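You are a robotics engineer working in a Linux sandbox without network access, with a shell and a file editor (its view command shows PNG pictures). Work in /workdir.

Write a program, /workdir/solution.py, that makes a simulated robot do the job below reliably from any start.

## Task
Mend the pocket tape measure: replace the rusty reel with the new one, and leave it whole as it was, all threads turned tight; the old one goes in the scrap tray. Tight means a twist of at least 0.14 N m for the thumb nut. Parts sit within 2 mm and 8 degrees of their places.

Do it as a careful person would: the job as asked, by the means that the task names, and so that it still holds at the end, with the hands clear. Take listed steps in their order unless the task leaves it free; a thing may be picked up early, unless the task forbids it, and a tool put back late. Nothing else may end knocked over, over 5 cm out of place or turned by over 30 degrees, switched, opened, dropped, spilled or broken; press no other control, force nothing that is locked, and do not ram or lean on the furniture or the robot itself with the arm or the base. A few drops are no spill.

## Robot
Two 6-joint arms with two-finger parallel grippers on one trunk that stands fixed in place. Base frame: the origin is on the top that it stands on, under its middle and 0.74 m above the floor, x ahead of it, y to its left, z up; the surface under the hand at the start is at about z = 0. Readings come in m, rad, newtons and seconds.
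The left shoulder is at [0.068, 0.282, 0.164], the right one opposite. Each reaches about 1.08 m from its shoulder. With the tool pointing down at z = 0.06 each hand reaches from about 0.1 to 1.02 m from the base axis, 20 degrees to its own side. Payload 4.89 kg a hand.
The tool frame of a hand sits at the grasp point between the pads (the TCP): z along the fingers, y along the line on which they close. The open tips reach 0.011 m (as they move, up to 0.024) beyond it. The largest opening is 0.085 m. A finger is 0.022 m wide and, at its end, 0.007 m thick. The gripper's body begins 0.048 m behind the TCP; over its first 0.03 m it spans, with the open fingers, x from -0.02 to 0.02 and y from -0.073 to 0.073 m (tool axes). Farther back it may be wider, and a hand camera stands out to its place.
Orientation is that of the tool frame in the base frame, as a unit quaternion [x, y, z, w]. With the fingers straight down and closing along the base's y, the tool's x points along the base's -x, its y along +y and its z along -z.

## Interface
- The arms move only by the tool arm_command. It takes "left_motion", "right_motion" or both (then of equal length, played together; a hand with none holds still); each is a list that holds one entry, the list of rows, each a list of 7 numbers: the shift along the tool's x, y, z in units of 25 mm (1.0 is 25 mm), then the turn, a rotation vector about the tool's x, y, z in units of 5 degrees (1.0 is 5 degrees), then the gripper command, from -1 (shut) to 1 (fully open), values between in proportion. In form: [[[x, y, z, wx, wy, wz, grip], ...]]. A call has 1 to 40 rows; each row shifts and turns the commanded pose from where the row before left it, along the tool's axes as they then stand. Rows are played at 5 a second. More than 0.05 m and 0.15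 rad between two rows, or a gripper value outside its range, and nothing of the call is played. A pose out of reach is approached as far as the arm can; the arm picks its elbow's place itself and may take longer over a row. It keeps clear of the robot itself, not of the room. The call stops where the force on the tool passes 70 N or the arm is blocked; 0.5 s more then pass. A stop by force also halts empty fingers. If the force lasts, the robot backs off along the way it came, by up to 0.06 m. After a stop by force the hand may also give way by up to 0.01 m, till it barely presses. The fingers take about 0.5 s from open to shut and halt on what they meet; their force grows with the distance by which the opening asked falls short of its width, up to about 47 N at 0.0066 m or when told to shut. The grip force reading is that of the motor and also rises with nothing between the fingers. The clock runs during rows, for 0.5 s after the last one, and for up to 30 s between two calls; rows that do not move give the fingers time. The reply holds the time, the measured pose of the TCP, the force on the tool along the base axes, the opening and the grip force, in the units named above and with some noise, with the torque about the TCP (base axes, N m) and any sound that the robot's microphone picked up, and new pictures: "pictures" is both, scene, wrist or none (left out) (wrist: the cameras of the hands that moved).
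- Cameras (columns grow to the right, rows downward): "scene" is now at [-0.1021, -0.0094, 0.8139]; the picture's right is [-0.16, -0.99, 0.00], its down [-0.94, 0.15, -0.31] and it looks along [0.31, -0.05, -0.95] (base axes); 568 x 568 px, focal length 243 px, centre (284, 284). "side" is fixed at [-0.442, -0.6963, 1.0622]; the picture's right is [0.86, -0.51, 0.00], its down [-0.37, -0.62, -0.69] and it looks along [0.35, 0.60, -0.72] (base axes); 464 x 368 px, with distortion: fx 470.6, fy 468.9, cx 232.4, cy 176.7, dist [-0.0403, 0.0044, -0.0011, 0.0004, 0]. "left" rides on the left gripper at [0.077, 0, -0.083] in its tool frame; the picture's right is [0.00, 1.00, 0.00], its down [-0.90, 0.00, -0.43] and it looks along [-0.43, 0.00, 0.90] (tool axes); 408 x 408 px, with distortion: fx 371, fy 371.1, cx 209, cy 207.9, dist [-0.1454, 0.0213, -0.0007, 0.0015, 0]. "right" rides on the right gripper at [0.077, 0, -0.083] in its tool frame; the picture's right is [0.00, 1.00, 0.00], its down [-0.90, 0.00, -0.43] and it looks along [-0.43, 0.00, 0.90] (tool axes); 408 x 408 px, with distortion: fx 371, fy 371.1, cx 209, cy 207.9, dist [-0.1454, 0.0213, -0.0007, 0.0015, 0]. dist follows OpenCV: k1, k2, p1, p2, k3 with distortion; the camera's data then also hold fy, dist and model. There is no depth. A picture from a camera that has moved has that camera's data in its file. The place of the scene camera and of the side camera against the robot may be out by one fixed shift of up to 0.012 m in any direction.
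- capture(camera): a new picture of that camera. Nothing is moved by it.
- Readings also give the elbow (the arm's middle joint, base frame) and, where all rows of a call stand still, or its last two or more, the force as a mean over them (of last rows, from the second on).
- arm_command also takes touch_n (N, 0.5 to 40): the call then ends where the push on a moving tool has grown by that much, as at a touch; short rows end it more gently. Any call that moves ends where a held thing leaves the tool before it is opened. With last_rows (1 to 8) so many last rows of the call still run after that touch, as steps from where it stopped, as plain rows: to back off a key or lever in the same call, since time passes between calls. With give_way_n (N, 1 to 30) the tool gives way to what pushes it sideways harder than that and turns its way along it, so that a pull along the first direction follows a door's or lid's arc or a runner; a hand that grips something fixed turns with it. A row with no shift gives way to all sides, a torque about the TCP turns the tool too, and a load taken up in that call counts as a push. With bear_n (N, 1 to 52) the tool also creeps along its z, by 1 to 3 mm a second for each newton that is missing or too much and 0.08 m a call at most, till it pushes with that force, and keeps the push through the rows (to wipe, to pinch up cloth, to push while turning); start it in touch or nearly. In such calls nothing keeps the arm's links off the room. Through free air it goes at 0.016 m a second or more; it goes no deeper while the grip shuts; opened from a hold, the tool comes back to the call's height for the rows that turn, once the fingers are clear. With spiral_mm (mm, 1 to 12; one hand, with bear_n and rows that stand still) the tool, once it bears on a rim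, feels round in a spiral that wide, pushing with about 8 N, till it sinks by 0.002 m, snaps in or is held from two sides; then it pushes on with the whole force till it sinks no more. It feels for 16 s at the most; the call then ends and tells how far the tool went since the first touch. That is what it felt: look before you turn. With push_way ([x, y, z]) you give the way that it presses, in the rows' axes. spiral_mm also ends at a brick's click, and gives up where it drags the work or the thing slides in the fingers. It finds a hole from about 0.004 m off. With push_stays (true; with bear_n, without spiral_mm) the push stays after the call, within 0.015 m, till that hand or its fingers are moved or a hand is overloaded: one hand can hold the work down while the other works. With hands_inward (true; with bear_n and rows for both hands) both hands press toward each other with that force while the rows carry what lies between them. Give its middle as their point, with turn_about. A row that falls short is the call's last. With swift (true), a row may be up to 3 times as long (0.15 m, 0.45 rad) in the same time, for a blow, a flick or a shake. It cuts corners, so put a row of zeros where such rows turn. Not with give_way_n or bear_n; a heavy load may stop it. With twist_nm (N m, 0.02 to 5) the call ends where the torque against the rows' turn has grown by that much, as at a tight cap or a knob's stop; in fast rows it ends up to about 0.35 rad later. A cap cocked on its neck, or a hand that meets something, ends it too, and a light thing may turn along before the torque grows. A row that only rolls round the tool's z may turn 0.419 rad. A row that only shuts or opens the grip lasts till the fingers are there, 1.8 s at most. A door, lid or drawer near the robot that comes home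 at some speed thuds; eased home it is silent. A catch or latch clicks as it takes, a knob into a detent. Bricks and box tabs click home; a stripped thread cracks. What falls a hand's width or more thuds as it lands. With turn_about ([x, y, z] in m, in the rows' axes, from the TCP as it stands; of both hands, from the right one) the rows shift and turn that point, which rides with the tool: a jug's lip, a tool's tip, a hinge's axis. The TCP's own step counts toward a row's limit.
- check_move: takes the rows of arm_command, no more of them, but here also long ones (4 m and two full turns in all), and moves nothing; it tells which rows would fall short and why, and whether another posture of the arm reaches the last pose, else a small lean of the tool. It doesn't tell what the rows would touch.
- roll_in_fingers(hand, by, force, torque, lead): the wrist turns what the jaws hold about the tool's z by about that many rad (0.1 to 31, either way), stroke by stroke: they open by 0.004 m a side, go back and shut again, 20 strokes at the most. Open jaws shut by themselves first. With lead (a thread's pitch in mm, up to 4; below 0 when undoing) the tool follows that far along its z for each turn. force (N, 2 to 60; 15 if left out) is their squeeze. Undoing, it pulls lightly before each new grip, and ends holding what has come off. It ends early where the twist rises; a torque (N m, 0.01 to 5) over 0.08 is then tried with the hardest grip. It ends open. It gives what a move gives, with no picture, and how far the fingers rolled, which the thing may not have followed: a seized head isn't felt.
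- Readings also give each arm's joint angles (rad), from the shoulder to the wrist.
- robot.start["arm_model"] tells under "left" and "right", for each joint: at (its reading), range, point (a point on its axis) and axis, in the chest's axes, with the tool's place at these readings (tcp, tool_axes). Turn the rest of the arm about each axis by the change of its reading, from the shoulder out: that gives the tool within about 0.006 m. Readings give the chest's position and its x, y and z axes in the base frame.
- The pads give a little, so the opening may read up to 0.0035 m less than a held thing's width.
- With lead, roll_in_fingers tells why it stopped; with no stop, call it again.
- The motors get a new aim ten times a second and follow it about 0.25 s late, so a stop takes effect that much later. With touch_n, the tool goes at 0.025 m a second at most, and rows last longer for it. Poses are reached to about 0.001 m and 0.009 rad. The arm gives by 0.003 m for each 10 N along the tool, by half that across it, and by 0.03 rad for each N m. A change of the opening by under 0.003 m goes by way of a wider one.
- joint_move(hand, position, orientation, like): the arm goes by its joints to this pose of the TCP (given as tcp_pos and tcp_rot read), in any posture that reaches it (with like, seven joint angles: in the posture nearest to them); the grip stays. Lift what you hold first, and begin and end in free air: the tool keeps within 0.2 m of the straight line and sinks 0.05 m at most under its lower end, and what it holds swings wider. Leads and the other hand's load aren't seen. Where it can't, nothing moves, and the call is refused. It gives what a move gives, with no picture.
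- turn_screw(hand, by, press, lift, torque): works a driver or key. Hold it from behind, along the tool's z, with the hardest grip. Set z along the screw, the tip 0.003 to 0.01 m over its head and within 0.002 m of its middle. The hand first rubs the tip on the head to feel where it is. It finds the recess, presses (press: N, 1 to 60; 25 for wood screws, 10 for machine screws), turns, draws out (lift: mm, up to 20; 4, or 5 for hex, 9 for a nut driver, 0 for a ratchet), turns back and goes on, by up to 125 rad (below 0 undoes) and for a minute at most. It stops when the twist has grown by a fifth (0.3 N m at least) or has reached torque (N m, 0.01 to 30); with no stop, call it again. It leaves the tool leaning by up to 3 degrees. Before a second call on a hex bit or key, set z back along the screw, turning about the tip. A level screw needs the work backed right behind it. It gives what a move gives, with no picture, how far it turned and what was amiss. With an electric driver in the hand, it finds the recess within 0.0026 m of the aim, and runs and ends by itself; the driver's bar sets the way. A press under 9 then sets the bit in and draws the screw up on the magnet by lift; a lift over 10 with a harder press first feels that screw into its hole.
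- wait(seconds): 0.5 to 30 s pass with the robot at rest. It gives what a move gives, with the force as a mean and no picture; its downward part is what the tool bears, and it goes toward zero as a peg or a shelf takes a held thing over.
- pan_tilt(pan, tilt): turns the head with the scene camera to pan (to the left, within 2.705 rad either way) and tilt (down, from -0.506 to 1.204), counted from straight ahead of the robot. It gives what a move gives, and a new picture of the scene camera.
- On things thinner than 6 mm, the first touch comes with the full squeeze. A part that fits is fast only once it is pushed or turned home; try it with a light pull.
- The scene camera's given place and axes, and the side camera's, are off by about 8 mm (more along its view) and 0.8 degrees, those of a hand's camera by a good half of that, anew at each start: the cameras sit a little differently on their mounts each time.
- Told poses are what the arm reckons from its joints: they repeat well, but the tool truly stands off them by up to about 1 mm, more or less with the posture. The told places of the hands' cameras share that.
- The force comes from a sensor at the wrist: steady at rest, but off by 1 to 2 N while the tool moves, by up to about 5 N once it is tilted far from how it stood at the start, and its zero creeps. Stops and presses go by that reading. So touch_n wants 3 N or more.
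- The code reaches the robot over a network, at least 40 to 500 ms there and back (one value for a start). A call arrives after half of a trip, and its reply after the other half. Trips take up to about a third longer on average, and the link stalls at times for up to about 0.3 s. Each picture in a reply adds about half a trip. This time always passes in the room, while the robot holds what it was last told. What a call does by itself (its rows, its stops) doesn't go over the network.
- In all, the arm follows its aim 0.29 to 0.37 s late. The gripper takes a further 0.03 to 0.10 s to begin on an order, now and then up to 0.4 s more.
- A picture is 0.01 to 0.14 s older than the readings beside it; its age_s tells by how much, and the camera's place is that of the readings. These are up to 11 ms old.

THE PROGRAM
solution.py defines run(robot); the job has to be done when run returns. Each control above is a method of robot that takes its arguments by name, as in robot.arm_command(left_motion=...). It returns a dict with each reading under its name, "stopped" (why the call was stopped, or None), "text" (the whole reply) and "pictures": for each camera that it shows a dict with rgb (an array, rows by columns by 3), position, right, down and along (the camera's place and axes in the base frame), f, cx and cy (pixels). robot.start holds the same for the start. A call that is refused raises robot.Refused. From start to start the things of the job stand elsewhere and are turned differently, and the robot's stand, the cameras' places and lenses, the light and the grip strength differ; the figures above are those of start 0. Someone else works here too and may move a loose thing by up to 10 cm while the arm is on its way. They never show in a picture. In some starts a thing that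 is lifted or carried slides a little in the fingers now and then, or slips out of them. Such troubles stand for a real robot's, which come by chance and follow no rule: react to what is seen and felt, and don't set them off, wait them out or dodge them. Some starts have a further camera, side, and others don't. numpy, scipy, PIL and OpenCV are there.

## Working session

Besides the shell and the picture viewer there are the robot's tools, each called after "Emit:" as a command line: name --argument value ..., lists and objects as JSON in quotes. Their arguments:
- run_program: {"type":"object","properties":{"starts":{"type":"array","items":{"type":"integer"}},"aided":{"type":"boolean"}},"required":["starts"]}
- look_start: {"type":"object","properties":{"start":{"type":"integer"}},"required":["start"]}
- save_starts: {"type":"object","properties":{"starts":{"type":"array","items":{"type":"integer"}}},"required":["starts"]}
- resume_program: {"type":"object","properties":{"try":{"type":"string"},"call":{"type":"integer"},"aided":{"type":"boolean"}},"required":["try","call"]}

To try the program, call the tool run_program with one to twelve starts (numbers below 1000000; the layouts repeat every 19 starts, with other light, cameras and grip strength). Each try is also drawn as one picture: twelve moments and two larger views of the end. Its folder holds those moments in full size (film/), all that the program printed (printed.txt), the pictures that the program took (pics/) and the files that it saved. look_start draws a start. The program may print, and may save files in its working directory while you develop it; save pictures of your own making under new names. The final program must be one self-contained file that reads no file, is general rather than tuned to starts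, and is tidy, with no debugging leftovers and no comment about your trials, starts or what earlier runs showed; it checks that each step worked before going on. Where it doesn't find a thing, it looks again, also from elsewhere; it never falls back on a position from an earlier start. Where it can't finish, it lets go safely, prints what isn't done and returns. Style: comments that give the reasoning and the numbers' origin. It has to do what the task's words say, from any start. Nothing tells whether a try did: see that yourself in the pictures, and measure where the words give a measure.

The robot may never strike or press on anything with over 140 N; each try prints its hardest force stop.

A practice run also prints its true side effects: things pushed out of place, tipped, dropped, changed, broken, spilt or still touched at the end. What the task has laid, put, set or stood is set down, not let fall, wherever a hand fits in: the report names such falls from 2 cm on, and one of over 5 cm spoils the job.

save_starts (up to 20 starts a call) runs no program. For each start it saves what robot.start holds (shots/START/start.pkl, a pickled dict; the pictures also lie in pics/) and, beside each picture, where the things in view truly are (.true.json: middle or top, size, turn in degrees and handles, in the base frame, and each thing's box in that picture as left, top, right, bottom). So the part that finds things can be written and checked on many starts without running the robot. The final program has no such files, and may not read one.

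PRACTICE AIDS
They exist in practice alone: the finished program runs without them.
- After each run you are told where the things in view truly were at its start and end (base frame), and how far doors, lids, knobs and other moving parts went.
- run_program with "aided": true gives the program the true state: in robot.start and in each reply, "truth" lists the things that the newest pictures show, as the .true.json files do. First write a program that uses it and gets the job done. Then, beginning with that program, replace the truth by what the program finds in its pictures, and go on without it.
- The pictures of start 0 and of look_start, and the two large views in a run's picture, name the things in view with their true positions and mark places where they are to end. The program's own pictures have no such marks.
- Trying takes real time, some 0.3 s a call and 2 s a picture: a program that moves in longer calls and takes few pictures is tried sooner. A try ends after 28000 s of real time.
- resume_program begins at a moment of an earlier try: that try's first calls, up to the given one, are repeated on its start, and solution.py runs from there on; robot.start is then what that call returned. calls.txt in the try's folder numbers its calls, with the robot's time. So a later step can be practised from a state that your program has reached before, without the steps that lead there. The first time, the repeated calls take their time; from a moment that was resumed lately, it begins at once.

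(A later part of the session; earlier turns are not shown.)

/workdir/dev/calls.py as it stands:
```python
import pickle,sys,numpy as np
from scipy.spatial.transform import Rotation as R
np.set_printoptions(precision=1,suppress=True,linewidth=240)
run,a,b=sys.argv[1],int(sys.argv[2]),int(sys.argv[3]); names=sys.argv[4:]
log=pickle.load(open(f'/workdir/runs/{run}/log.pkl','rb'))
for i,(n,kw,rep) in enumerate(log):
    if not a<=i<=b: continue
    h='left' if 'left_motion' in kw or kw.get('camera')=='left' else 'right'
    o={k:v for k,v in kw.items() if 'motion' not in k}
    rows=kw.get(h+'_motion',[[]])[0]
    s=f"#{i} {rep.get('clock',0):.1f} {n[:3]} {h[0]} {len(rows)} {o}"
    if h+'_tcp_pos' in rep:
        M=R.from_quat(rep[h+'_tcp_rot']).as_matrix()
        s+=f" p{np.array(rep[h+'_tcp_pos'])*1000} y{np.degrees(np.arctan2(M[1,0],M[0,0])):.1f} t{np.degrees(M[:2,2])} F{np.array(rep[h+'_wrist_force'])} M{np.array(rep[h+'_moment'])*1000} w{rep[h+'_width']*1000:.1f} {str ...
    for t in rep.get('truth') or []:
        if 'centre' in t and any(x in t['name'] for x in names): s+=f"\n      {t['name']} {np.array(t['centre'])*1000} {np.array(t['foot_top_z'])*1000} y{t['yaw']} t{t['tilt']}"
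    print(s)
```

Emit:
run_program --starts '[9,4,0,11]' --aided true

```text
start 9: the program ran to its end; ended at 527 s after 273 calls; force stops 0; side effects: none; picture: runs/014_start9/film.png
truly, at the start (base frame, m): tape measure case middle [0.185, -0.008, 0.017], turned -136.0 degrees; new reel middle [0.235, 0.107, 0.009], turned -138.0 degrees; tape measure cover middle [0.185, -0.008, 0.018], turned -136.0 degrees; thumb nut middle [0.186, -0.007, 0.031], turned -136.0 degrees; scrap tray top [0.177, -0.176, 0.004], turned -64.0 degrees; pocket tape measure leaflet middle [0.436, 0.001, 0.133], turned -93.0 degrees
truly, at the end (base frame, m): tape measure case middle [0.179, 0.001, 0.017], turned -136.0 degrees; new reel middle [0.172, -0.001, 0.012], turned -138.0 degrees; tape measure cover middle [0.178, 0.001, 0.018], turned -135.0 degrees; thumb nut middle [0.18, 0.002, 0.031], turned 175.0 degrees; rusty reel middle [0.182, -0.175, 0.013], turned -100.0 degrees; scrap tray top [0.177, -0.176, 0.004], turned -64.0 degrees; pocket tape measure leaflet middle [0.436, 0.001, 0.133], turned -93.0 degrees; scrap tray middle [0.177, -0.176, 0.013], turned -64.0 degrees
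case 0.80  err(-0.7 -0.3 0.0 y-0.0)
[237 #118] see rusty reel RUSTY_REEL (185.2 -168.4 4.0 y-89.8) 1.00  err(-1.2 -0.5 0.0 y10.2)
[239 #120] see tape measure EMPTY_CASE (184.8 -5.6 0.0 y-95.8) 0.92  err(-0.3 0.1 0.0 y-0.8)
[242 #122] see new reel NEW_REEL (241.4 109.4 0.0 y-138.9) 0.71  err(-1.5 -0.5 0.0 y-0.9)
[250 #126] take new reel w44.7  (1.1 0.1 -33.7 y50.0) 0.76  err(-1.9 0.1 0.0 y0.1)
[255 #129] held True (1.0 -0.1 -33.7 y49.9) 0.70 fit  err(-1.9 -0.6 0.1 y-0.1)
[277 #140] seated after 10 calls, gap 0.0
[277 #140] let go new reel (184.3 -5.6 3.0 y-96.4) F [0.  0.2 0.1] case 0.76  err(-1.6 -0.8 0.0 y-0.7)
[281 #144] see tape measure NEW_IN_CASE (184.9 -5.3 0.0 y-95.5) 0.77  err(-1.2 -0.6 0.0 y-0.5)
[283 #146] see cover COVER (124.7 95.1 0.0 y-115.3) 0.99  err(-0.9 -0.0 0.0 y-0.3)
[291 #150] take cover w57.1  (0.1 -0.4 -24.3 y49.8) 0.99  err(-0.9 -0.2 0.0 y-0.5)
[296 #153] held True (-0.6 -0.2 -24.3 y49.7) 0.78 fit  err(0.2 -0.4 -0.1 y-0.5)
[340 #180] seated after 26 calls, gap -0.0
[340 #180] let go cover (184.7 -4.4 11.0 y-95.6) F [0.6 0.7 0.4] case 0.88  err(-0.5 -0.1 0.0 y-0.6)
[344 #184] see tape measure CLOSED_CASE (184.1 -4.5 0.0 y-95.7) 0.98  err(-1.0 0.2 0.0 y-0.7)
[347 #186] see thumb nut NUT (274.4 19.4 0.0 y0.0) 0.66  err(-0.6 -0.6 0.0 y127.0)
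[353 #190] take thumb nut w19.7  (0.3 -0.2 -28.2 y134.9) 0.78  err(-1.1 -0.7 0.0 y127.0)
[358 #193] held True (0.1 -0.5 -28.2 y134.9) 0.55 fit  err(-0.6 0.1 -0.6 y126.9)
[364 #196] seated after 2 calls, gap 0.0
[364 #196] let go thumb nut (184.1 -4.2 31.0 y-0.1) F [0.4 0.2 0.5] case 1.00  err(-1.3 -0.4 0.0 y-0.9)
[367 #200] see tape measure CLOSED_CASE (184.4 -4.2 0.0 y-95.7) 1.00  err(-0.7 -0.5 0.0 y-0.7)
   strokes -315/0.04/53.1/18.3 -315/0.03/52.6/18.3 -315/0.04/52.3/18.3 -315/0.01/52.2/18.3 -315/0.04/51.9/18.3 -315/0.02/52.3/18.3 -315/0.12/52.5/18.3 -315/0.13/53.0/18.3 59/0.16/49.1/19.7 -150/0.33/49.1/19.7
[497 #254] see tape measure CLOSED_CASE (179.1 1.9 0.0 y-158.9) 0.98  err(-1.1 0.5 0.0 y0.1)
[505 #258] nut top 60.3
[505 #258] make safe [178.6   1.6  75.1] [ 0.1  0.5 -0.6] w0.0 None
[508 #261] see tape measure CLOSED_CASE (179.0 1.6 0.0 y-159.0) 0.99  err(-1.2 0.2 0.0 y0.0)
[514 #265] take tape measure w20.0  (0.3 -0.9 -53.6 y-45.4) 0.92  err(-1.3 -0.2 0.0 y-0.4)
[519 #268] let go tape measure (178.9 1.6 -0.1 y-135.7) F [0.1 0.2 0.1] case 0.92  err(-0.9 -0.3 0.0 y-23.0)
[523 #272] see tape measure CLOSED_CASE (178.9 2.1 0.0 y-135.6) 1.00  err(-1.0 0.2 0.0 y0.4)
The tape measure is mended.

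start 4: the program ran to its end; ended at 954 s after 438 calls; force stops 0; side effects: none; picture: runs/014_start4/film.png
truly, at the start (base frame, m): tape measure case middle [0.199, 0.024, 0.017], turned -74.0 degrees; new reel middle [0.234, 0.156, 0.009], turned -34.0 degrees; tape measure cover middle [0.199, 0.024, 0.018], turned -74.0 degrees; thumb nut middle [0.198, 0.026, 0.031], turned -74.0 degrees; scrap tray top [0.068, -0.188, 0.004], turned -103.0 degrees; pocket tape measure leaflet middle [0.411, 0.066, 0.133], turned -87.0 degrees
truly, at the end (base frame, m): tape measure case middle [0.214, 0.024, 0.017], turned 91.0 degrees; new reel middle [0.217, 0.03, 0.012], turned 91.0 degrees; tape measure cover middle [0.214, 0.023, 0.018], turned 91.0 degrees; thumb nut middle [0.214, 0.022, 0.031], turned -2.0 degrees; rusty reel middle [0.069, -0.185, 0.013], turned -53.0 degrees; scrap tray top [0.068, -0.188, 0.004], turned -103.0 degrees; pocket tape measure leaflet middle [0.411, 0.066, 0.133], turned -87.0 degrees; refill tray middle [0.096, 0.255, 0.006], turned -109.0 degrees

[580 #269] make safe [203.8  28.8  75.1] [-0.6 -0.3 -1. ] w0.0 None
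[583 #272] see tape measure CLOSED_CASE (204.1 28.7 0.0 y171.8) 1.00  err(0.8 -0.1 0.0 y-0.2)
   strokes -315/0.04/54.4/18.5 59/0.33/49.3/19.5 -150/0.34/49.4/19.5
[625 #289] see tape measure CLOSED_CASE (205.9 28.2 0.0 y128.3) 1.00  err(0.1 -0.8 0.0 y-0.7)
[633 #293] nut top 60.6
Trouble: the nut took only 0.01 N m
[633 #293] make safe [205.8  27.9  74.8] [-0.7 -0.5 -0.6] w0.0 None
[636 #296] see tape measure CLOSED_CASE (206.0 28.3 0.0 y128.3) 1.00  err(0.2 -0.7 0.0 y-0.7)
   strokes -315/0.10/54.3/18.5 59/0.36/49.3/19.5 -150/0.35/49.2/19.5
[677 #313] see tape measure CLOSED_CASE (208.3 26.0 0.0 y81.6) 1.00  err(0.4 -0.7 0.0 y-0.4)
[686 #317] nut top 60.4
Trouble: the nut took only -0.01 N m
[686 #317] make safe [208.2  25.8  75.1] [-1.1  0.  -0.8] w0.0 None
[689 #320] see tape measure CLOSED_CASE (207.9 26.4 0.0 y81.7) 1.00  err(0.1 -0.3 0.0 y-0.3)
   strokes -315/0.11/54.6/18.5 -315/0.07/53.3/18.5 59/0.36/49.3/19.5 -150/0.34/49.3/19.5
[744 #343] see tape measure CLOSED_CASE (208.2 25.0 0.0 y84.7) 1.00  err(0.3 -0.7 0.0 y-0.3)
[753 #347] nut top 60.4
Trouble: the nut took only -0.02 N m
[753 #347] make safe [208.2  25.2  75.5] [-1.4  0.1 -0.9] w0.0 None
[756 #350] see tape measure CLOSED_CASE (208.5 24.9 0.0 y84.7) 1.00  err(0.6 -0.8 0.0 y-0.3)
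   strokes -315/0.09/54.1/18.5 -315/0.07/53.5/18.5 59/0.40/49.3/19.5 -150/0.36/49.3/19.5
[809 #372] see tape measure CLOSED_CASE (209.7 23.4 0.0 y87.1) 1.00  err(-0.2 -0.3 0.0 y-0.9)
[817 #376] nut top 60.8
Trouble: the nut took only -0.04 N m
[817 #376] make safe [209.   22.7  74.9] [-0.6  0.  -0.8] w0.0 None
[820 #379] see tape measure CLOSED_CASE (209.8 23.3 0.0 y87.2) 1.00  err(-0.1 -0.5 0.0 y0.2)
   strokes -315/0.08/53.6/18.5 -315/0.08/53.3/18.5 59/0.37/49.2/19.5 -150/0.37/49.2/19.5
[875 #402] see tape measure CLOSED_CASE (212.2 23.4 0.0 y88.1) 1.00  err(0.2 -0.3 0.0 y-0.9)
[883 #406] nut top 60.6
Trouble: the nut took only 0.00 N m
[883 #406] make safe [212.6  23.6  74.7] [-0.8 -0.1 -1.5] w0.0 None
[886 #409] see tape measure CLOSED_CASE (212.4 23.4 0.0 y88.1) 1.00  err(0.4 -0.3 0.0 y-0.9)
   strokes -315/0.12/53.9/18.5 -315/0.11/52.7/18.5 59/0.35/49.1/19.5 -150/0.35/49.1/19.5
[941 #432] see tape measure CLOSED_CASE (214.3 22.2 0.0 y91.0) 1.00  err(0.3 -0.5 0.0 y0.0)
[949 #436] nut top 60.8
Trouble: the nut took only 0.00 N m
[949 #436] make safe [214.3  21.7  74.8] [-1.1 -0.1 -1.4] w0.0 None
Not done: the tape measure is not screwed shut

start 0: the program ran to its end; ended at 1088 s after 484 calls; force stops 0; side effects: none; picture: runs/014_start0/film.png
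truly, at the start (base frame, m): tape measure case middle [0.111, 0.011, 0.017], turned -125.0 degrees; new reel middle [0.04, 0.202, 0.013], turned 64.0 degrees; tape measure cover middle [0.111, 0.011, 0.018], turned -125.0 degrees; thumb nut middle [0.112, 0.012, 0.031], turned -125.0 degrees; scrap tray top [-0.006, -0.217, 0.004], turned -73.0 degrees; pocket tape measure leaflet middle [0.298, -0.026, 0.133], turned -100.0 degrees
truly, at the end (base frame, m): tape measure case middle [-0.09, 0.258, 0.017], turned 3.0 degrees; new reel middle [-0.083, 0.255, 0.012], turned 5.0 degrees; tape measure cover middle [-0.089, 0.258, 0.018], turned 2.0 degrees; thumb nut middle [-0.091, 0.258, 0.031], turned 141.0 degrees; rusty reel middle [-0.01, -0.217, 0.013], turned 57.0 degrees; scrap tray top [-0.006, -0.217, 0.004], turned -73.0 degrees; pocket tape measure leaflet middle [0.298, -0.026, 0.133], turned -100.0 degrees
)
[764 #338] nut top 60.5
Trouble: the nut took only 0.04 N m
[764 #338] make safe [-88.9 240.9  74.9] [-1.2 -0.3  0.2] w0.0 None
[767 #341] see tape measure CLOSED_CASE (-89.2 241.1 0.0 y-91.0) 1.00  err(-0.2 -0.2 0.0 y-1.0)
   strokes -315/0.12/54.1/18.5 59/0.35/49.1/19.1 -150/0.33/49.0/19.1
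[809 #358] see tape measure CLOSED_CASE (-89.0 244.2 0.0 y-136.6) 1.00  err(0.1 0.2 0.0 y-1.6)
[816 #362] nut top 60.1
Trouble: the nut took only -0.02 N m
[816 #362] make safe [-89.1 243.8  75.6] [-1.2  0.1  0.2] w0.0 None
[819 #365] see tape measure CLOSED_CASE (-89.1 244.0 0.0 y-136.5) 1.00  err(0.0 0.1 0.0 y-1.5)
   strokes -315/0.13/54.5/18.5 59/0.33/48.9/19.5 -150/0.30/49.0/19.5
[861 #382] see tape measure CLOSED_CASE (-89.9 246.9 0.0 y-177.3) 0.99  err(-0.2 0.8 0.0 y-1.3)
[869 #386] nut top 60.4
Trouble: the nut took only -0.03 N m
[869 #386] make safe [-90.2 246.8  75.1] [-1.   0.5  0.1] w0.0 None
[871 #389] see tape measure CLOSED_CASE (-90.2 247.1 0.0 y-177.5) 1.00  err(-0.5 1.0 0.0 y-1.5)
   strokes -315/0.09/53.9/18.5 59/0.27/48.8/19.5 -150/0.33/49.0/19.5
[913 #406] see tape measure CLOSED_CASE (-90.0 249.8 0.0 y136.5) 0.97  err(0.1 0.7 0.0 y-1.5)
[921 #410] nut top 60.3
Trouble: the nut took only 0.06 N m
[921 #410] make safe [-89.9 250.5  75.5] [-1.2 -0.1  0. ] w0.0 None
[924 #413] see tape measure CLOSED_CASE (-89.9 249.7 0.0 y136.4) 0.96  err(0.1 0.5 0.0 y-1.6)
   strokes -315/0.08/54.0/18.5 59/0.33/48.9/19.5 -150/0.30/48.8/19.5
[966 #430] see tape measure CLOSED_CASE (-91.0 252.1 0.0 y89.0) 0.98  err(1.0 0.4 0.0 y-3.0)
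[974 #434] nut top 60.5
Trouble: the nut took only -0.03 N m
[974 #434] make safe [-91.1 252.   74.5] [-0.7 -0.4  0.3] w0.0 None
[978 #437] see tape measure CLOSED_CASE (-90.7 252.0 0.0 y89.2) 0.96  err(1.2 0.3 0.0 y-2.8)
   strokes -315/0.07/53.8/18.5 59/0.32/48.8/19.5 -150/0.39/48.9/19.5
[1019 #454] see tape measure CLOSED_CASE (-90.4 254.8 0.0 y46.1) 1.00  err(0.4 0.8 0.0 y-1.9)
[1028 #458] nut top 60.2
Trouble: the nut took only 0.07 N m
[1028 #458] make safe [-90.4 255.1  75.3] [-1.4  0.1  0.1] w0.0 None
[1031 #461] see tape measure CLOSED_CASE (-90.4 255.1 0.0 y46.2) 1.00  err(0.4 1.0 0.0 y-1.8)
   strokes -315/0.12/54.3/18.5 59/0.30/49.0/19.5 -150/0.32/49.0/19.5
[1073 #478] see tape measure CLOSED_CASE (-89.8 257.9 0.0 y1.7) 0.98  err(1.5 -0.0 0.0 y-1.3)
[1081 #482] nut top 60.4
Trouble: the nut took only 0.02 N m
[1081 #482] make safe [-89.5 257.8  75.2] [-0.9 -0.5  0.3] w0.0 None
Not done: the tape measure is not screwed shut

start 11: the program ran to its end; ended at 828 s after 440 calls; force stops 0; side effects: none; picture: runs/014_start11/film.png
truly, at the start (base frame, m): tape measure case middle [0.244, 0.129, 0.017], turned -137.0 degrees; new reel middle [0.179, 0.346, 0.009], turned 49.0 degrees; tape measure cover middle [0.244, 0.129, 0.018], turned -137.0 degrees; thumb nut middle [0.245, 0.129, 0.031], turned -137.0 degrees; rusty reel middle [0.238, 0.126, 0.012], turned -137.0 degrees; scrap tray top [0.08, -0.194, 0.004], turned -101.0 degrees; pocket tape measure leaflet middle [0.428, -0.089, 0.133], turned -83.0 degrees
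truly, at the end (base frame, m): tape measure case middle [0.211, 0.105, 0.017], turned -118.0 degrees; new reel middle [0.206, 0.102, 0.012], turned -120.0 degrees; tape measure cover middle [0.211, 0.106, 0.018], turned -119.0 degrees; thumb nut middle [0.212, 0.107, 0.031], turned 154.0 degrees; rusty reel middle [0.083, -0.191, 0.013], turned -68.0 degrees; scrap tray top [0.08, -0.194, 0.004], turned -101.0 degrees; pocket tape measure leaflet middle [0.428, -0.089, 0.133], turned -83.0 degrees; scrap tray middle [0.08, -0.194, 0.013], turned -101.0 degrees
0.0 y0.2)
[550 #294] nut top 60.5
Trouble: the nut took only 0.04 N m
[550 #294] make safe [201.5  87.9  75.2] [ 0.5 -0.1 -0.2] w0.0 None
[552 #297] see tape measure CLOSED_CASE (201.0 88.1 0.0 y152.2) 1.00  err(-0.2 -0.3 0.0 y0.2)
   strokes -315/0.11/54.2/18.5 59/0.31/49.3/19.5 -150/0.32/49.1/19.5
[589 #314] see tape measure CLOSED_CASE (204.4 92.1 0.0 y107.0) 0.99  err(-0.0 0.4 0.0 y-0.0)
[596 #318] nut top 60.3
Trouble: the nut took only 0.01 N m
[596 #318] make safe [204.2  91.6  75. ] [-0.1 -0.4 -0.5] w0.0 None
[598 #321] see tape measure CLOSED_CASE (204.3 91.9 0.0 y107.0) 0.98  err(-0.1 0.1 0.0 y-0.0)
   strokes -315/0.12/54.5/18.5 59/0.31/49.3/19.5 -150/0.37/49.1/19.5
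[634 #338] see tape measure CLOSED_CASE (205.9 93.3 0.0 y59.2) 0.99  err(0.5 -0.6 0.0 y-1.8)
[641 #342] nut top 60.4
Trouble: the nut took only 0.06 N m
[641 #342] make safe [205.4  92.9  74.8] [ 0.1 -0.4 -0.3] w0.0 None
[643 #345] see tape measure CLOSED_CASE (205.6 93.2 0.0 y59.1) 0.99  err(0.2 -0.7 0.0 y-1.9)
   strokes -315/0.09/54.1/18.5 59/0.32/49.1/19.5 -150/0.37/49.2/19.5
[679 #362] see tape measure CLOSED_CASE (207.4 96.7 0.0 y14.9) 1.00  err(-0.4 -0.9 0.0 y-1.1)
[686 #366] nut top 60.4
Trouble: the nut took only 0.05 N m
[686 #366] make safe [207.4  97.2  74.8] [ 0.4 -0.9 -0.5] w0.0 None
[689 #369] see tape measure CLOSED_CASE (207.8 96.8 0.0 y14.9) 1.00  err(0.1 -0.8 0.0 y-1.1)
   strokes -315/0.09/54.2/18.5 59/0.33/49.1/19.5 -150/0.38/49.0/19.5
[725 #386] see tape measure CLOSED_CASE (208.7 98.9 0.0 y-29.2) 1.00  err(-0.2 -0.7 0.0 y-0.2)
[731 #390] nut top 60.4
Trouble: the nut took only 0.05 N m
[731 #390] make safe [208.9  99.4  75. ] [ 0.  -0.3 -0.3] w0.0 None
[734 #393] see tape measure CLOSED_CASE (208.7 98.7 0.0 y-29.3) 0.99  err(-0.2 -0.9 0.0 y-0.3)
   strokes -315/0.10/54.1/18.5 59/0.32/49.3/19.5 -150/0.38/49.0/19.5
[771 #410] see tape measure CLOSED_CASE (209.8 101.8 0.0 y-74.3) 1.00  err(-0.8 -0.5 0.0 y-1.3)
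[777 #414] nut top 60.4
Trouble: the nut took only 0.06 N m
[777 #414] make safe [209.2 101.3  74.9] [ 0.5 -0.2 -0.3] w0.0 None
[780 #417] see tape measure CLOSED_CASE (209.7 102.1 0.0 y-74.2) 1.00  err(-0.9 -0.2 0.0 y-1.2)
   strokes -315/0.11/54.0/18.5 59/0.36/49.3/19.5 -150/0.37/49.2/19.5
[816 #434] see tape measure CLOSED_CASE (211.4 106.2 0.0 y-119.5) 1.00  err(-0.2 0.1 0.0 y-1.5)
[823 #438] nut top 60.4
Trouble: the nut took only 0.01 N m
[823 #438] make safe [210.9 106.2  74.7] [-0.1 -0.6 -0.8] w0.0 None
Not done: the tape measure is not screwed shut
```

```bash
cd /workdir; for s in 4 0 11; do echo "== $s"; awk '/took only/{n++} n<2{print}' runs/014_start$s/printed.txt | cut -c1-330 | grep -v "see tape measure\|held True\|let go" ; done; head -12 runs/014_start9/printed.txt | cut -c1-250
```

```text
== 4
[22 #11] leaflet (407.6 75.8 0.0 y-88.0) err(-3.4 9.8 0.0 y-1.0) [' err(-4.1 0.7 0.', ' err(-5.3 0.5 0.', ' err(-3.8 2.0 0.']
[44 #23] calib right True [-3.  -5.7 -7.9 -3.2  1.1  2.2] 0.97
[55 #29] nut top 60.6
   strokes 315/0.11/49.5/18.5 315/0.02/50.6/18.5 315/0.02/53.9/18.5 315/0.02/53.9/18.5 315/0.02/54.0/18.5 315/0.03/53.4/18.5 315/0.02/54.0/18.5 315/0.02/52.5/18.5
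[171 #74] take thumb nut w18.5  (2.5 -0.3 -28.6 y-99.5) 0.86  err(0.7 0.0 0.0 y13.4)
[201 #90] take cover w57.2  (-0.9 0.8 -24.2 y49.4) 1.00  err(0.2 0.9 0.0 y0.1)
[222 #102] tray (67.8 -185.7 0.0 y0.0)  err(-0.2 2.3 0.0 y103.0)
[222 #102] use left
[262 #117] calib left True [-1.4 -5.4 -1.2 -5.5  4.3  6.8] 0.77
[278 #123] take rusty reel w45.2  (-0.3 -0.0 -34.0 y52.1) 0.98  err(0.2 -0.7 0.0 y-0.1)
[296 #133] see rusty reel RUSTY_REEL (67.1 -177.2 4.0 y-48.0) 1.00  err(0.3 -0.3 0.0 y5.0)
[301 #137] see new reel NEW_REEL (229.3 163.3 0.0 y-34.3) 0.74  err(0.0 0.4 0.0 y-0.3)
[309 #141] take new reel w44.7  (0.2 -0.3 -33.4 y49.3) 0.74  err(-0.1 0.0 0.0 y-0.1)
[325 #147] seated after 2 calls, gap 0.0
[332 #153] see cover COVER (109.9 109.9 0.0 y-25.6) 0.95  err(0.1 0.3 0.0 y0.4)
[340 #157] take cover w57.2  (-0.1 -0.2 -24.3 y50.0) 1.00  err(0.0 0.4 0.0 y0.5)
[374 #175] seated after 14 calls, gap 0.7
[381 #181] see thumb nut NUT (199.6 -70.2 0.0 y0.0) 0.68  err(-0.4 -0.2 0.0 y83.0)
[388 #185] take thumb nut w19.5  (-0.0 -0.5 -28.0 y90.0) 0.49  err(0.0 -0.7 0.0 y82.0)
[400 #191] seated after 2 calls, gap 0.4
   strokes -315/0.00/53.1/18.5 -315/-0.01/52.8/18.5 -315/0.00/52.3/18.5 -315/0.00/52.9/18.5 -315/-0.01/52.5/18.5 -315/-0.01/52.6/18.5 -315/0.07/52.7/18.5 59/0.20/49.4/19.5 -150/0.35/49.3/19.5
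[529 #246] nut top 60.6
Trouble: the nut took only 0.15 N m
[529 #246] make safe [203.   28.3  75.1] [-0.5 -0.1 -0.1] w0.0 None
   strokes -315/0.07/54.3/18.5 59/0.25/49.1/19.5 -150/0.34/49.0/19.5
[580 #269] nut top 60.6
== 0
[22 #11] leaflet (292.5 -28.7 0.0 y-100.0) err(-5.5 -2.7 0.0 y0.0) [' err(2.6 4.5 -4.', ' err(-0.6 3.0 0.', ' err(-18.0 0.6 0']
[45 #23] calib right True [ 0.1 -3.3  0.3 -4.1  4.9 13.6] 0.94
[58 #29] take tape measure w18.5  (-0.6 1.0 -53.4 y-111.8) 0.91  err(-1.1 1.4 0.0 y-0.3)
[87 #43] nut top 60.3
   strokes 315/0.09/49.4/18.8 315/0.01/49.6/18.5 315/-0.00/53.2/18.5 315/0.04/54.0/18.5 315/-0.01/52.9/18.5 315/0.01/53.4/18.5 315/0.03/53.1/18.5 315/-0.00/52.5/18.5
[208 #88] take thumb nut w18.5  (1.4 1.5 -27.9 y142.1) 0.80  err(-1.1 1.0 0.0 y29.8)
[214 #93] held False (1.4 1.5 -27.9 y142.1) 0.70 fit  err(-1.8 -1.1 -2.8 y30.1)
[238 #104] take cover w57.1  (0.6 1.1 -24.2 y49.7) 0.99  err(-0.4 0.6 0.0 y-0.9)
[264 #116] tray (-9.9 -217.5 0.0 y0.0)  err(-3.9 -0.5 0.0 y73.0)
[281 #122] take rusty reel w45.2  (0.9 1.3 -33.6 y51.8) 0.94  err(1.4 0.2 0.0 y0.3)
[311 #134] see rusty reel RUSTY_REEL (95.9 -100.3 0.0 y59.5) 1.00  err(0.1 1.0 0.0 y7.5)
[314 #136] tray (-9.4 -217.8 0.0 y0.0)  err(-3.4 -0.8 0.0 y73.0)
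[317 #138] see rusty reel RUSTY_REEL (95.2 -99.7 0.0 y62.8) 1.00  err(-0.6 1.6 0.0 y10.8)
[317 #138] use left
[360 #153] calib left True [-3.5  0.4  0.   4.3  5.9  0.7] 1.00
[362 #155] see rusty reel RUSTY_REEL (95.5 -101.8 0.0 y61.2) 1.00  err(-0.2 -0.6 0.0 y9.2)
[370 #159] take rusty reel w44.9  (0.0 -0.1 -34.4 y49.5) 0.88  err(0.0 -0.8 0.0 y7.8)
[388 #169] see rusty reel RUSTY_REEL (-17.4 -222.2 4.0 y67.3) 1.00  err(-0.6 -0.4 0.0 y10.3)
[399 #173] see new reel NEW_REEL (32.2 195.4 4.0 y64.0) 0.80  err(-0.6 -0.9 0.0 y0.0)
[399 #173] use right
[422 #178] see new reel NEW_REEL (31.8 195.7 4.0 y62.6) 0.78  err(-1.0 -0.6 0.0 y-1.4)
[433 #182] take new reel w45.2  (0.4 1.1 -34.7 y65.8) 0.61  err(-0.1 0.9 0.0 y-0.5)
[450 #188] seated after 2 calls, gap -0.1
[457 #194] see cover COVER (154.7 229.6 0.0 y20.0) 0.97  err(-0.1 1.0 0.0 y-1.0)
[469 #198] take cover w57.1  (-0.0 1.2 -24.8 y-129.9) 0.94  err(-0.5 -0.9 -0.0 y-0.9)
[512 #221] seated after 19 calls, gap 0.8
[520 #228] see thumb nut NUT (-114.8 318.7 0.0 y0.0) 0.84  err(-0.8 -0.3 0.0 y173.0)
[527 #232] take thumb nut w19.5  (-0.0 1.4 -28.5 y-149.9) 0.87  err(-1.2 -0.9 0.0 y173.0)
Trouble: the right hand lost its load
[531 #234] make safe [-114.5  318.8   68.7] [-0.8 -0.2  0.8] w0.0 stopped in row 2 (right hand): the held thing left the tool; the commanded pose is now the measured one
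[538 #240] see thumb nut NUT (-114.7 318.3 0.0 y0.0) 0.85  err(-0.7 -0.7 0.0 y-170.0)
[545 #244] take thumb nut w18.5  (1.0 1.1 -28.5 y-150.4) 0.87  err(-1.7 -0.3 0.0 y-172.1)
[559 #251] seated after 3 calls, gap 0.4
   strokes -315/0.00/52.2/19.5 -315/0.03/51.0/19.5 -315/0.03/51.6/19.5 -315/0.01/51.2/18.5 -315/0.01/51.1/18.5 -315/0.02/51.6/18.5 -315/0.09/51.7/18.5 -315/0.01/52.5/18.5 59/0.19/49.0/19.5 -150/0.32/49.0/19.5
[712 #314] nut top 60.3
Trouble: the nut took only 0.13 N m
[712 #314] make safe [-88.8 237.3  74.4] [-0.7  0.9 -0.3] w0.0 None
   strokes -315/0.15/53.9/18.5 59/0.32/49.1/19.5 -150/0.36/48.9/19.5
[764 #338] nut top 60.5
== 11
[18 #11] leaflet (426.3 -87.0 0.0 y-82.0) err(-1.7 2.0 0.0 y1.0) [' err(-1.5 -0.0 0', ' err(-2.0 1.7 0.', ' err(-3.3 1.8 0.']
[37 #23] calib right True [-0.9 -1.5 -2.7  3.7 -2.1  2.8] 0.99
[43 #29] take tape measure w18.5  (0.1 0.5 -53.7 y67.6) 0.99  err(-0.4 -0.7 0.0 y-0.4)
[64 #43] nut top 60.6
   strokes 315/0.08/49.7/18.5 315/0.03/50.8/18.5 315/0.03/53.7/18.5 315/0.03/53.5/18.5 315/0.02/54.2/18.5 315/0.02/53.8/18.5 315/0.03/53.4/18.5 315/0.01/52.7/18.5
[166 #88] take thumb nut w18.5  (1.1 -0.3 -27.0 y-156.3) 0.80  err(-0.3 -0.3 0.0 y2.5)
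[191 #104] take cover w57.1  (0.9 -0.2 -24.6 y49.1) 1.00  err(-0.3 -0.9 0.0 y0.1)
[207 #116] tray (81.0 -191.9 0.0 y0.0)  err(1.0 2.1 0.0 y101.0)
[207 #116] use left
[241 #131] calib left True [-1.5 -5.8  8.7  1.6  7.2 14.4] 0.73
[254 #137] take rusty reel w45.2  (0.4 0.7 -34.4 y51.5) 0.82  err(0.0 -1.2 0.0 y-0.5)
[269 #147] see rusty reel RUSTY_REEL (82.7 -183.2 4.0 y-60.9) 1.00  err(-0.3 -0.6 0.0 y7.1)
[274 #151] see new reel NEW_REEL (172.4 342.1 0.0 y48.5) 0.86  err(0.8 0.0 0.0 y-0.5)
[274 #151] use right
[295 #156] see new reel NEW_REEL (171.8 341.1 0.0 y49.7) 0.72  err(0.3 -1.1 0.0 y0.7)
[303 #160] take new reel w44.9 lean15 (-5.4 -0.4 -34.8 y76.5) 0.49  err(0.9 -0.5 -0.0 y-2.8)
[317 #170] see new reel NEW_REEL (244.3 215.2 0.0 y63.5) 0.65  err(0.5 -0.2 0.0 y-0.5)
[324 #174] take new reel w44.9  (-0.1 -0.3 -34.1 y50.0) 0.62  err(0.1 0.3 0.0 y0.4)
[341 #180] seated after 2 calls, gap -0.1
[346 #186] see cover COVER (155.3 -24.7 0.0 y-55.7) 1.00  err(0.0 -0.8 0.0 y0.3)
[353 #190] take cover w57.1  (-0.1 0.1 -24.6 y49.9) 0.99  err(0.0 -0.1 -0.0 y0.2)
[367 #197] seated after 3 calls, gap -0.0
[373 #204] see thumb nut NUT (169.0 169.1 0.0 y0.0) 0.62  err(-1.0 -1.9 0.0 y128.0)
[379 #208] take thumb nut w19.5  (-0.3 -0.1 -28.5 y120.0) 0.51  err(-0.7 -0.4 0.0 y128.0)
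[388 #214] seated after 2 calls, gap 0.5
   strokes -315/0.02/53.6/19.5 -315/0.00/52.6/19.5 -315/0.01/52.3/19.5 -315/0.02/51.5/18.5 -315/0.02/52.3/18.5 -315/0.01/52.3/18.5 -315/0.08/52.6/18.5 59/0.21/49.4/19.5 -150/0.23/49.2/19.5
[506 #270] nut top 60.5
Trouble: the nut took only 0.02 N m
[506 #270] make safe [200.7  85.8  75. ] [ 0.3 -0.3 -0.4] w0.0 None
   strokes -315/0.12/54.5/18.5 59/0.30/49.3/19.5 -150/0.34/49.2/19.5
[550 #294] nut top 60.5
[22 #11] leaflet (444.5 6.5 0.0 y-94.0) err(8.5 5.5 0.0 y-1.0) [' err(1.7 -0.7 0.', ' err(0.4 2.1 0.0', ' err(-1.3 0.5 0.']
[43 #23] calib right True [ 1.6 -4.2 10.  -7.4  2.1 -7.2] 0.99
[46 #25] see tape measure CLOSED_CASE (185.0 -7.1 0.0 y-135.7) 0.99  err(-1.0 -0.1 0.0 y0.3)
[53 #29] nut top 60.2
   strokes 315/0.09/49.4/18.3 315/0.05/51.3/18.3 315/0.02/54.6/18.3 315/0.02/53.6/18.3 315/0.03/54.7/18.3 315/0.05/54.3/18.3 315/0.01/54.6/18.3 315/0.03/53.1/18.3
[163 #74] take thumb nut w18.3  (1.8 0.1 -29.0 y-160.0) 0.95  err(0.2 0.7 0.0 y-2.6)
[168 #79] held True (1.4 0.3 -29.0 y-160.0) 0.98 fit  err(-0.9 -0.2 -0.9 y-2.8)
[176 #82] let go thumb nut (275.0 19.6 -0.4 y-129.8) F [ 0.2 -0.1  0.4] case 0.19  err(-1.2 -0.4 0.0 y-40.7)
[180 #86] see tape measure CLOSED_CASE (185.2 -6.7 0.0 y-95.2) 0.98  err(-0.9 0.0 0.0 y-0.2)
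[192 #90] take cover w57.1  (0.5 -0.4 -25.1 y50.0) 0.98  err(-0.5 -0.1 0.0 y-0.1)
[197 #93] held True (0.4 0.0 -25.1 y50.0) 0.94 fit  err(-0.2 -0.5 0.3 y-0.7)
[203 #96] let go cover (125.2 95.1 -0.1 y-115.1) F [0.9 0.4 0. ] case 0.98  err(-0.9 -1.0 0.0 y-0.2)
```

```bash
cd /workdir && cat > /tmp/t9.py <<'E'
import pickle,sys,numpy as np
from scipy.spatial.transform import Rotation as R
for run in sys.argv[1:]:
    log=pickle.load(open(f'/workdir/runs/{run}/log.pkl','rb')); T={}; out=[]; tot=None; n=0
    for i,(name,kw,rep) in enumerate(log):
        for t in rep.get('truth') or []:
            if 'centre' in t: T[t['name']]=t
        if 'bear_n' in kw and kw['bear_n']>=10:
            h='left' if 'left_motion' in kw else 'right'
            a=-sum(r[5] for r in kw[h+'_motion'][0])*5
            if a>100: continue
            rel=(T['thumb nut']['yaw']-T['tape measure case']['yaw']+180)%360-180
            print(run,i,'P',kw['bear_n'],'turn %.0f'%a,'rel',rel,'case',T['tape measure case']['yaw'],'cover',T['tape measure cover']['yaw'],'nut z',T['thumb nut']['foot_top_z'],'Mz',rep[h+'_moment'][2],'Fz',rep[h+'_wrist_force'][2])
            n+=1
            if n>16: break
    print()
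E
python3 /tmp/t9.py 014_start9 014_start4 014_start0 014_start11
```

```text
014_start9 204 P 10 turn -315 rel 21.0 case -95.0 cover -95.0 nut z [0.03, 0.041] Mz 0.04 Fz 11.0
014_start9 209 P 10 turn -315 rel 66.0 case -95.0 cover -95.0 nut z [0.03, 0.041] Mz 0.03 Fz 11.3
014_start9 214 P 10 turn -315 rel 113.0 case -96.0 cover -95.0 nut z [0.029, 0.04] Mz 0.04 Fz 8.2
014_start9 219 P 10 turn -315 rel 158.0 case -96.0 cover -96.0 nut z [0.028, 0.039] Mz 0.01 Fz 8.0
014_start9 224 P 10 turn -315 rel -156.0 case -97.0 cover -97.0 nut z [0.027, 0.038] Mz 0.04 Fz 8.6
014_start9 229 P 10 turn -315 rel -111.0 case -97.0 cover -97.0 nut z [0.026, 0.037] Mz 0.02 Fz 10.6
014_start9 235 P 10 turn -315 rel -31.0 case -131.0 cover -131.0 nut z [0.025, 0.036] Mz 0.12 Fz 10.5
014_start9 241 P 10 turn -315 rel -33.0 case -84.0 cover -84.0 nut z [0.025, 0.036] Mz 0.13 Fz 10.2
014_start9 247 P 50 turn 60 rel -8.0 case -51.0 cover -50.0 nut z [0.025, 0.036] Mz -0.16 Fz 48.3
014_start9 248 P 50 turn -150 rel -50.0 case -158.0 cover -158.0 nut z [0.025, 0.036] Mz 0.33 Fz 50.7

014_start4 199 P 10 turn -315 rel -15.0 case -29.0 cover -30.0 nut z [0.03, 0.041] Mz 0.0 Fz 9.2
014_start4 204 P 10 turn -315 rel 31.0 case -30.0 cover -30.0 nut z [0.03, 0.041] Mz -0.01 Fz 8.8
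014_start4 209 P 10 turn -315 rel 77.0 case -31.0 cover -31.0 nut z [0.029, 0.04] Mz 0.0 Fz 11.7
014_start4 214 P 10 turn -315 rel 122.0 case -31.0 cover -31.0 nut z [0.028, 0.039] Mz 0.0 Fz 8.8
014_start4 219 P 10 turn -315 rel 168.0 case -32.0 cover -32.0 nut z [0.027, 0.038] Mz -0.01 Fz 11.8
014_start4 224 P 10 turn -315 rel -146.0 case -33.0 cover -34.0 nut z [0.026, 0.037] Mz -0.01 Fz 9.0
014_start4 230 P 10 turn -315 rel -58.0 case -76.0 cover -76.0 nut z [0.025, 0.036] Mz 0.07 Fz 10.9
014_start4 236 P 50 turn 60 rel -23.0 case -56.0 cover -56.0 nut z [0.025, 0.036] Mz -0.2 Fz 51.1
014_start4 237 P 50 turn -150 rel -69.0 case -159.0 cover -159.0 nut z [0.025, 0.036] Mz 0.35 Fz 49.9
014_start4 253 P 10 turn -315 rel -70.0 case -109.0 cover -110.0 nut z [0.025, 0.036] Mz 0.07 Fz 10.6
014_start4 259 P 50 turn 60 rel -48.0 case -74.0 cover -74.0 nut z [0.025, 0.036] Mz -0.25 Fz 50.2
014_start4 260 P 50 turn -150 rel -84.0 case 174.0 cover 173.0 nut z [0.025, 0.036] Mz 0.34 Fz 50.1
014_start4 276 P 10 turn -315 rel -84.0 case -140.0 cover -140.0 nut z [0.025, 0.036] Mz 0.04 Fz 7.2
014_start4 282 P 50 turn 60 rel -79.0 case -88.0 cover -88.0 nut z [0.025, 0.036] Mz -0.33 Fz 47.2
014_start4 283 P 50 turn -150 rel -85.0 case 130.0 cover 129.0 nut z [0.025, 0.036] Mz 0.34 Fz 49.0
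014_start4 300 P 10 turn -315 rel -85.0 case 176.0 cover 176.0 nut z [0.025, 0.036] Mz 0.1 Fz 10.4
014_start4 306 P 50 turn 60 rel -84.0 case -131.0 cover -132.0 nut z [0.025, 0.036] Mz -0.36 Fz 49.7

014_start0 260 P 10 turn -315 rel -157.0 case 15.0 cover 13.0 nut z [0.03, 0.041] Mz 0.0 Fz 8.9
014_start0 265 P 10 turn -315 rel -108.0 case 12.0 cover 11.0 nut z [0.03, 0.041] Mz 0.03 Fz 10.2
014_start0 270 P 10 turn -315 rel -59.0 case 10.0 cover 9.0 nut z [0.029, 0.04] Mz 0.03 Fz 9.4
014_start0 275 P 10 turn -315 rel 0.0 case 7.0 cover 8.0 nut z [0.028, 0.039] Mz 0.01 Fz 9.2
014_start0 280 P 10 turn -315 rel 47.0 case 6.0 cover 7.0 nut z [0.027, 0.038] Mz 0.01 Fz 9.5
014_start0 285 P 10 turn -315 rel 93.0 case 5.0 cover 5.0 nut z [0.026, 0.037] Mz 0.02 Fz 9.2
014_start0 291 P 10 turn -315 rel 160.0 case -16.0 cover -16.0 nut z [0.025, 0.036] Mz 0.09 Fz 8.9
014_start0 297 P 10 turn -315 rel 155.0 case 34.0 cover 34.0 nut z [0.025, 0.036] Mz 0.01 Fz 8.4
014_start0 303 P 50 turn 60 rel -175.0 case 62.0 cover 62.0 nut z [0.025, 0.036] Mz -0.19 Fz 51.6
014_start0 304 P 50 turn -150 rel 139.0 case -41.0 cover -41.0 nut z [0.025, 0.036] Mz 0.32 Fz 50.7
014_start0 321 P 10 turn -315 rel 140.0 case 4.0 cover 5.0 nut z [0.025, 0.036] Mz 0.15 Fz 11.3
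014_start0 327 P 50 turn 60 rel 144.0 case 55.0 cover 56.0 nut z [0.025, 0.036] Mz -0.32 Fz 49.6
014_start0 328 P 50 turn -150 rel 138.0 case -88.0 cover -88.0 nut z [0.025, 0.036] Mz 0.36 Fz 49.4
014_start0 345 P 10 turn -315 rel 137.0 case -39.0 cover -39.0 nut z [0.025, 0.036] Mz 0.12 Fz 9.4
014_start0 351 P 50 turn 60 rel 141.0 case 11.0 cover 11.0 nut z [0.025, 0.036] Mz -0.35 Fz 49.5
014_start0 352 P 50 turn -150 rel 137.0 case -134.0 cover -134.0 nut z [0.025, 0.036] Mz 0.33 Fz 49.8
014_start0 369 P 10 turn -315 rel 137.0 case -83.0 cover -83.0 nut z [0.025, 0.036] Mz 0.13 Fz 10.6

014_start11 222 P 10 turn -315 rel -19.0 case -64.0 cover -64.0 nut z [0.03, 0.042] Mz 0.02 Fz 10.4
014_start11 227 P 10 turn -315 rel 27.0 case -65.0 cover -64.0 nut z [0.03, 0.041] Mz 0.0 Fz 10.0
014_start11 232 P 10 turn -315 rel 75.0 case -66.0 cover -65.0 nut z [0.029, 0.04] Mz 0.01 Fz 9.6
014_start11 237 P 10 turn -315 rel 133.0 case -68.0 cover -67.0 nut z [0.028, 0.039] Mz 0.02 Fz 9.7
014_start11 242 P 10 turn -315 rel 179.0 case -68.0 cover -67.0 nut z [0.027, 0.038] Mz 0.02 Fz 9.7
014_start11 247 P 10 turn -315 rel -135.0 case -69.0 cover -69.0 nut z [0.026, 0.037] Mz 0.01 Fz 10.5
014_start11 253 P 10 turn -315 rel -62.0 case -96.0 cover -96.0 nut z [0.025, 0.036] Mz 0.08 Fz 10.7
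014_start11 259 P 50 turn 60 rel -25.0 case -77.0 cover -77.0 nut z [0.025, 0.036] Mz -0.21 Fz 50.8
014_start11 260 P 50 turn -150 rel -85.0 case -167.0 cover -168.0 nut z [0.025, 0.036] Mz 0.23 Fz 48.4
014_start11 277 P 10 turn -315 rel -85.0 case -117.0 cover -117.0 nut z [0.025, 0.036] Mz 0.12 Fz 9.8
014_start11 283 P 50 turn 60 rel -76.0 case -69.0 cover -69.0 nut z [0.025, 0.036] Mz -0.3 Fz 50.4
014_start11 284 P 50 turn -150 rel -86.0 case 153.0 cover 153.0 nut z [0.025, 0.036] Mz 0.34 Fz 52.6
014_start11 301 P 10 turn -315 rel -87.0 case -161.0 cover -162.0 nut z [0.025, 0.036] Mz 0.11 Fz 9.5
014_start11 307 P 50 turn 60 rel -79.0 case -110.0 cover -110.0 nut z [0.025, 0.036] Mz -0.31 Fz 48.7
014_start11 308 P 50 turn -150 rel -86.0 case 108.0 cover 108.0 nut z [0.025, 0.036] Mz 0.32 Fz 50.8
014_start11 325 P 10 turn -315 rel -86.0 case 153.0 cover 153.0 nut z [0.025, 0.036] Mz 0.12 Fz 12.1
014_start11 331 P 50 turn 60 rel -81.0 case -155.0 cover -155.0 nut z [0.025, 0.036] Mz -0.31 Fz 49.2
```

```bash
cd /workdir && sed -n '215,240p' runs/014_start4/calls.txt | cut -c1-150; python3 dev/calls.py 014_start4 212 222 | cut -c1-200; for s in 9 0 11; do python3 dev/calls.py 014_start$s 150 300 | grep "bear_n': 10" | head -4 | cut -c1-120; grep -n "bear" runs/014_start$s/calls.txt | sed -n '9,22p' | cut -c1-100; done
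```

```text
215 457.3 s arm_command
216 458.7 s arm_command
217 462.9 s arm_command
218 464.3 s arm_command
219 469.3 s arm_command
220 470.6 s arm_command
221 472.0 s arm_command
222 476.2 s arm_command
223 477.6 s arm_command
224 482.8 s arm_command
225 484.0 s arm_command
226 485.4 s arm_command
227 485.8 s capture
228 490.2 s arm_command
229 491.7 s arm_command
230 496.8 s arm_command
231 498.0 s arm_command
232 499.5 s arm_command
233 499.8 s capture
234 503.6 s arm_command
235 505.0 s arm_command
236 509.0 s arm_command
237 514.6 s arm_command
238 516.5 s arm_command
239 518.3 s arm_command
240 519.8 s arm_command
#212 449.3 arm l 16 {} p[201.5  28.7  53.6] y-67.2 t[0.1 0.1] F[-0.3 -0.2  0.4] M[ 20. -40. -30.] w34.3 None
#213 450.9 arm l 1 {} p[201.5  28.7  53.7] y-67.2 t[0.1 0.1] F[-0.4 -0.3  0.9] M[ 50. -40. -20.] w18.5 None
#214 456.1 arm l 18 {'bear_n': 10} p[200.9  28.3  52.9] y-21.7 t[-0.  -0.2] F[-1.4 -0.4  8.8] M[110. -50.   0.] w18.5 None
#215 457.3 arm l 1 {} p[200.9  28.2  53. ] y-22.0 t[-0.1 -0.1] F[ 0.  -0.4  1.1] M[ 70. -20. -30.] w18.5 None
#216 458.7 arm l 1 {} p[201.1  28.1  51.9] y-22.0 t[-0.1 -0.1] F[-0.2 -0.6  0.4] M[ 90. -20. -30.] w34.3 None
#217 462.9 arm l 16 {} p[201.2  28.3  53.4] y-67.0 t[0.1 0.1] F[-0.2  0.   0.7] M[ 10. -40. -30.] w34.3 None
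#218 464.3 arm l 1 {} p[201.2  28.2  53.5] y-67.2 t[0.1 0.1] F[-0.3 -0.3  0.6] M[ 20. -60. -30.] w18.5 None
#219 469.3 arm l 18 {'bear_n': 10} p[201.   27.9  52.5] y-21.9 t[-0.  -0.1] F[-1.3  1.6 11.8] M[140.  30. -10.] w18.5 None
#220 470.6 arm l 1 {} p[201.   27.8  52.6] y-22.0 t[-0.  -0.1] F[-0.1 -0.7  1.1] M[ 80. -30. -20.] w18.5 None
#221 472.0 arm l 1 {} p[201.   27.9  52.6] y-22.0 t[-0.  -0.1] F[-0.1 -0.5  0.4] M[ 60.   0. -10.] w34.3 None
#222 476.2 arm l 16 {} p[201.5  28.4  53.5] y-66.9 t[0.1 0.1] F[ 0.  -0.3  0.1] M[ 20.   0. -20.] w34.3 None
#204 382.6 arm r 18 {'bear_n': 10} p[184.3  -3.7  53.1] y85.1 t[ 0.1 -0.2] F[ 0.7 -3.  11. ] M[-80. 100.  40.] w18.3 Non
#209 395.4 arm r 18 {'bear_n': 10} p[184.3  -3.6  52.6] y84.7 t[ 0.1 -0.2] F[ 0.8 -2.8 11.3] M[-130.   30.   30.] w18.3 
#214 408.1 arm r 18 {'bear_n': 10} p[184.3  -3.5  52.3] y84.9 t[-0.1 -0.2] F[-1.4 -1.5  8.2] M[-100.   20.   40.] w18.3 
#219 420.9 arm r 18 {'bear_n': 10} p[184.   -3.6  52.2] y84.9 t[-0.1 -0.2] F[-0.7 -1.8  8. ] M[-10. 110.  10.] w18.3 Non
#260 582.8 arm r 17 {'bear_n': 10} p[-85.1 235.1  52.2] y120.7 t[-0.1  0.3] F[-0.6  0.3  8.9] M[ -90. -110.    0.] w19.5
#265 596.1 arm r 18 {'bear_n': 10} p[-85.4 234.9  51. ] y120.8 t[0.1 0.1] F[-1.4 -3.6 10.2] M[  60. -200.   30.] w19.5 N
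#270 609.5 arm r 18 {'bear_n': 10} p[-85.6 234.8  51.6] y120.7 t[0.1 0.1] F[-1.1 -2.9  9.4] M[  10. -130.   30.] w19.5 N
#275 622.7 arm r 18 {'bear_n': 10} p[-85.4 235.2  51.2] y120.7 t[ 0.1 -0.1] F[-1.4 -1.9  9.2] M[  10. -240.   10.] w18.5
#222 405.4 arm r 18 {'bear_n': 10} p[201.   82.7  53.6] y89.0 t[0.1 0.2] F[ 0.7  1.6 10.4] M[  0. 140.  20.] w19.5 None
#227 417.2 arm r 18 {'bear_n': 10} p[200.9  82.8  52.6] y89.0 t[0.2 0.3] F[ 2.  -0.7 10. ] M[-10. 130.   0.] w19.5 None
#232 429.1 arm r 18 {'bear_n': 10} p[201.4  83.   52.3] y89.1 t[0.2 0.2] F[0.4 1.4 9.6] M[ 10. 150.  10.] w19.5 None
#237 440.9 arm r 18 {'bear_n': 10} p[200.7  82.6  51.5] y89.0 t[0.3 0.2] F[ 1.7 -1.   9.7] M[  0. 140.  20.] w18.5 None
```

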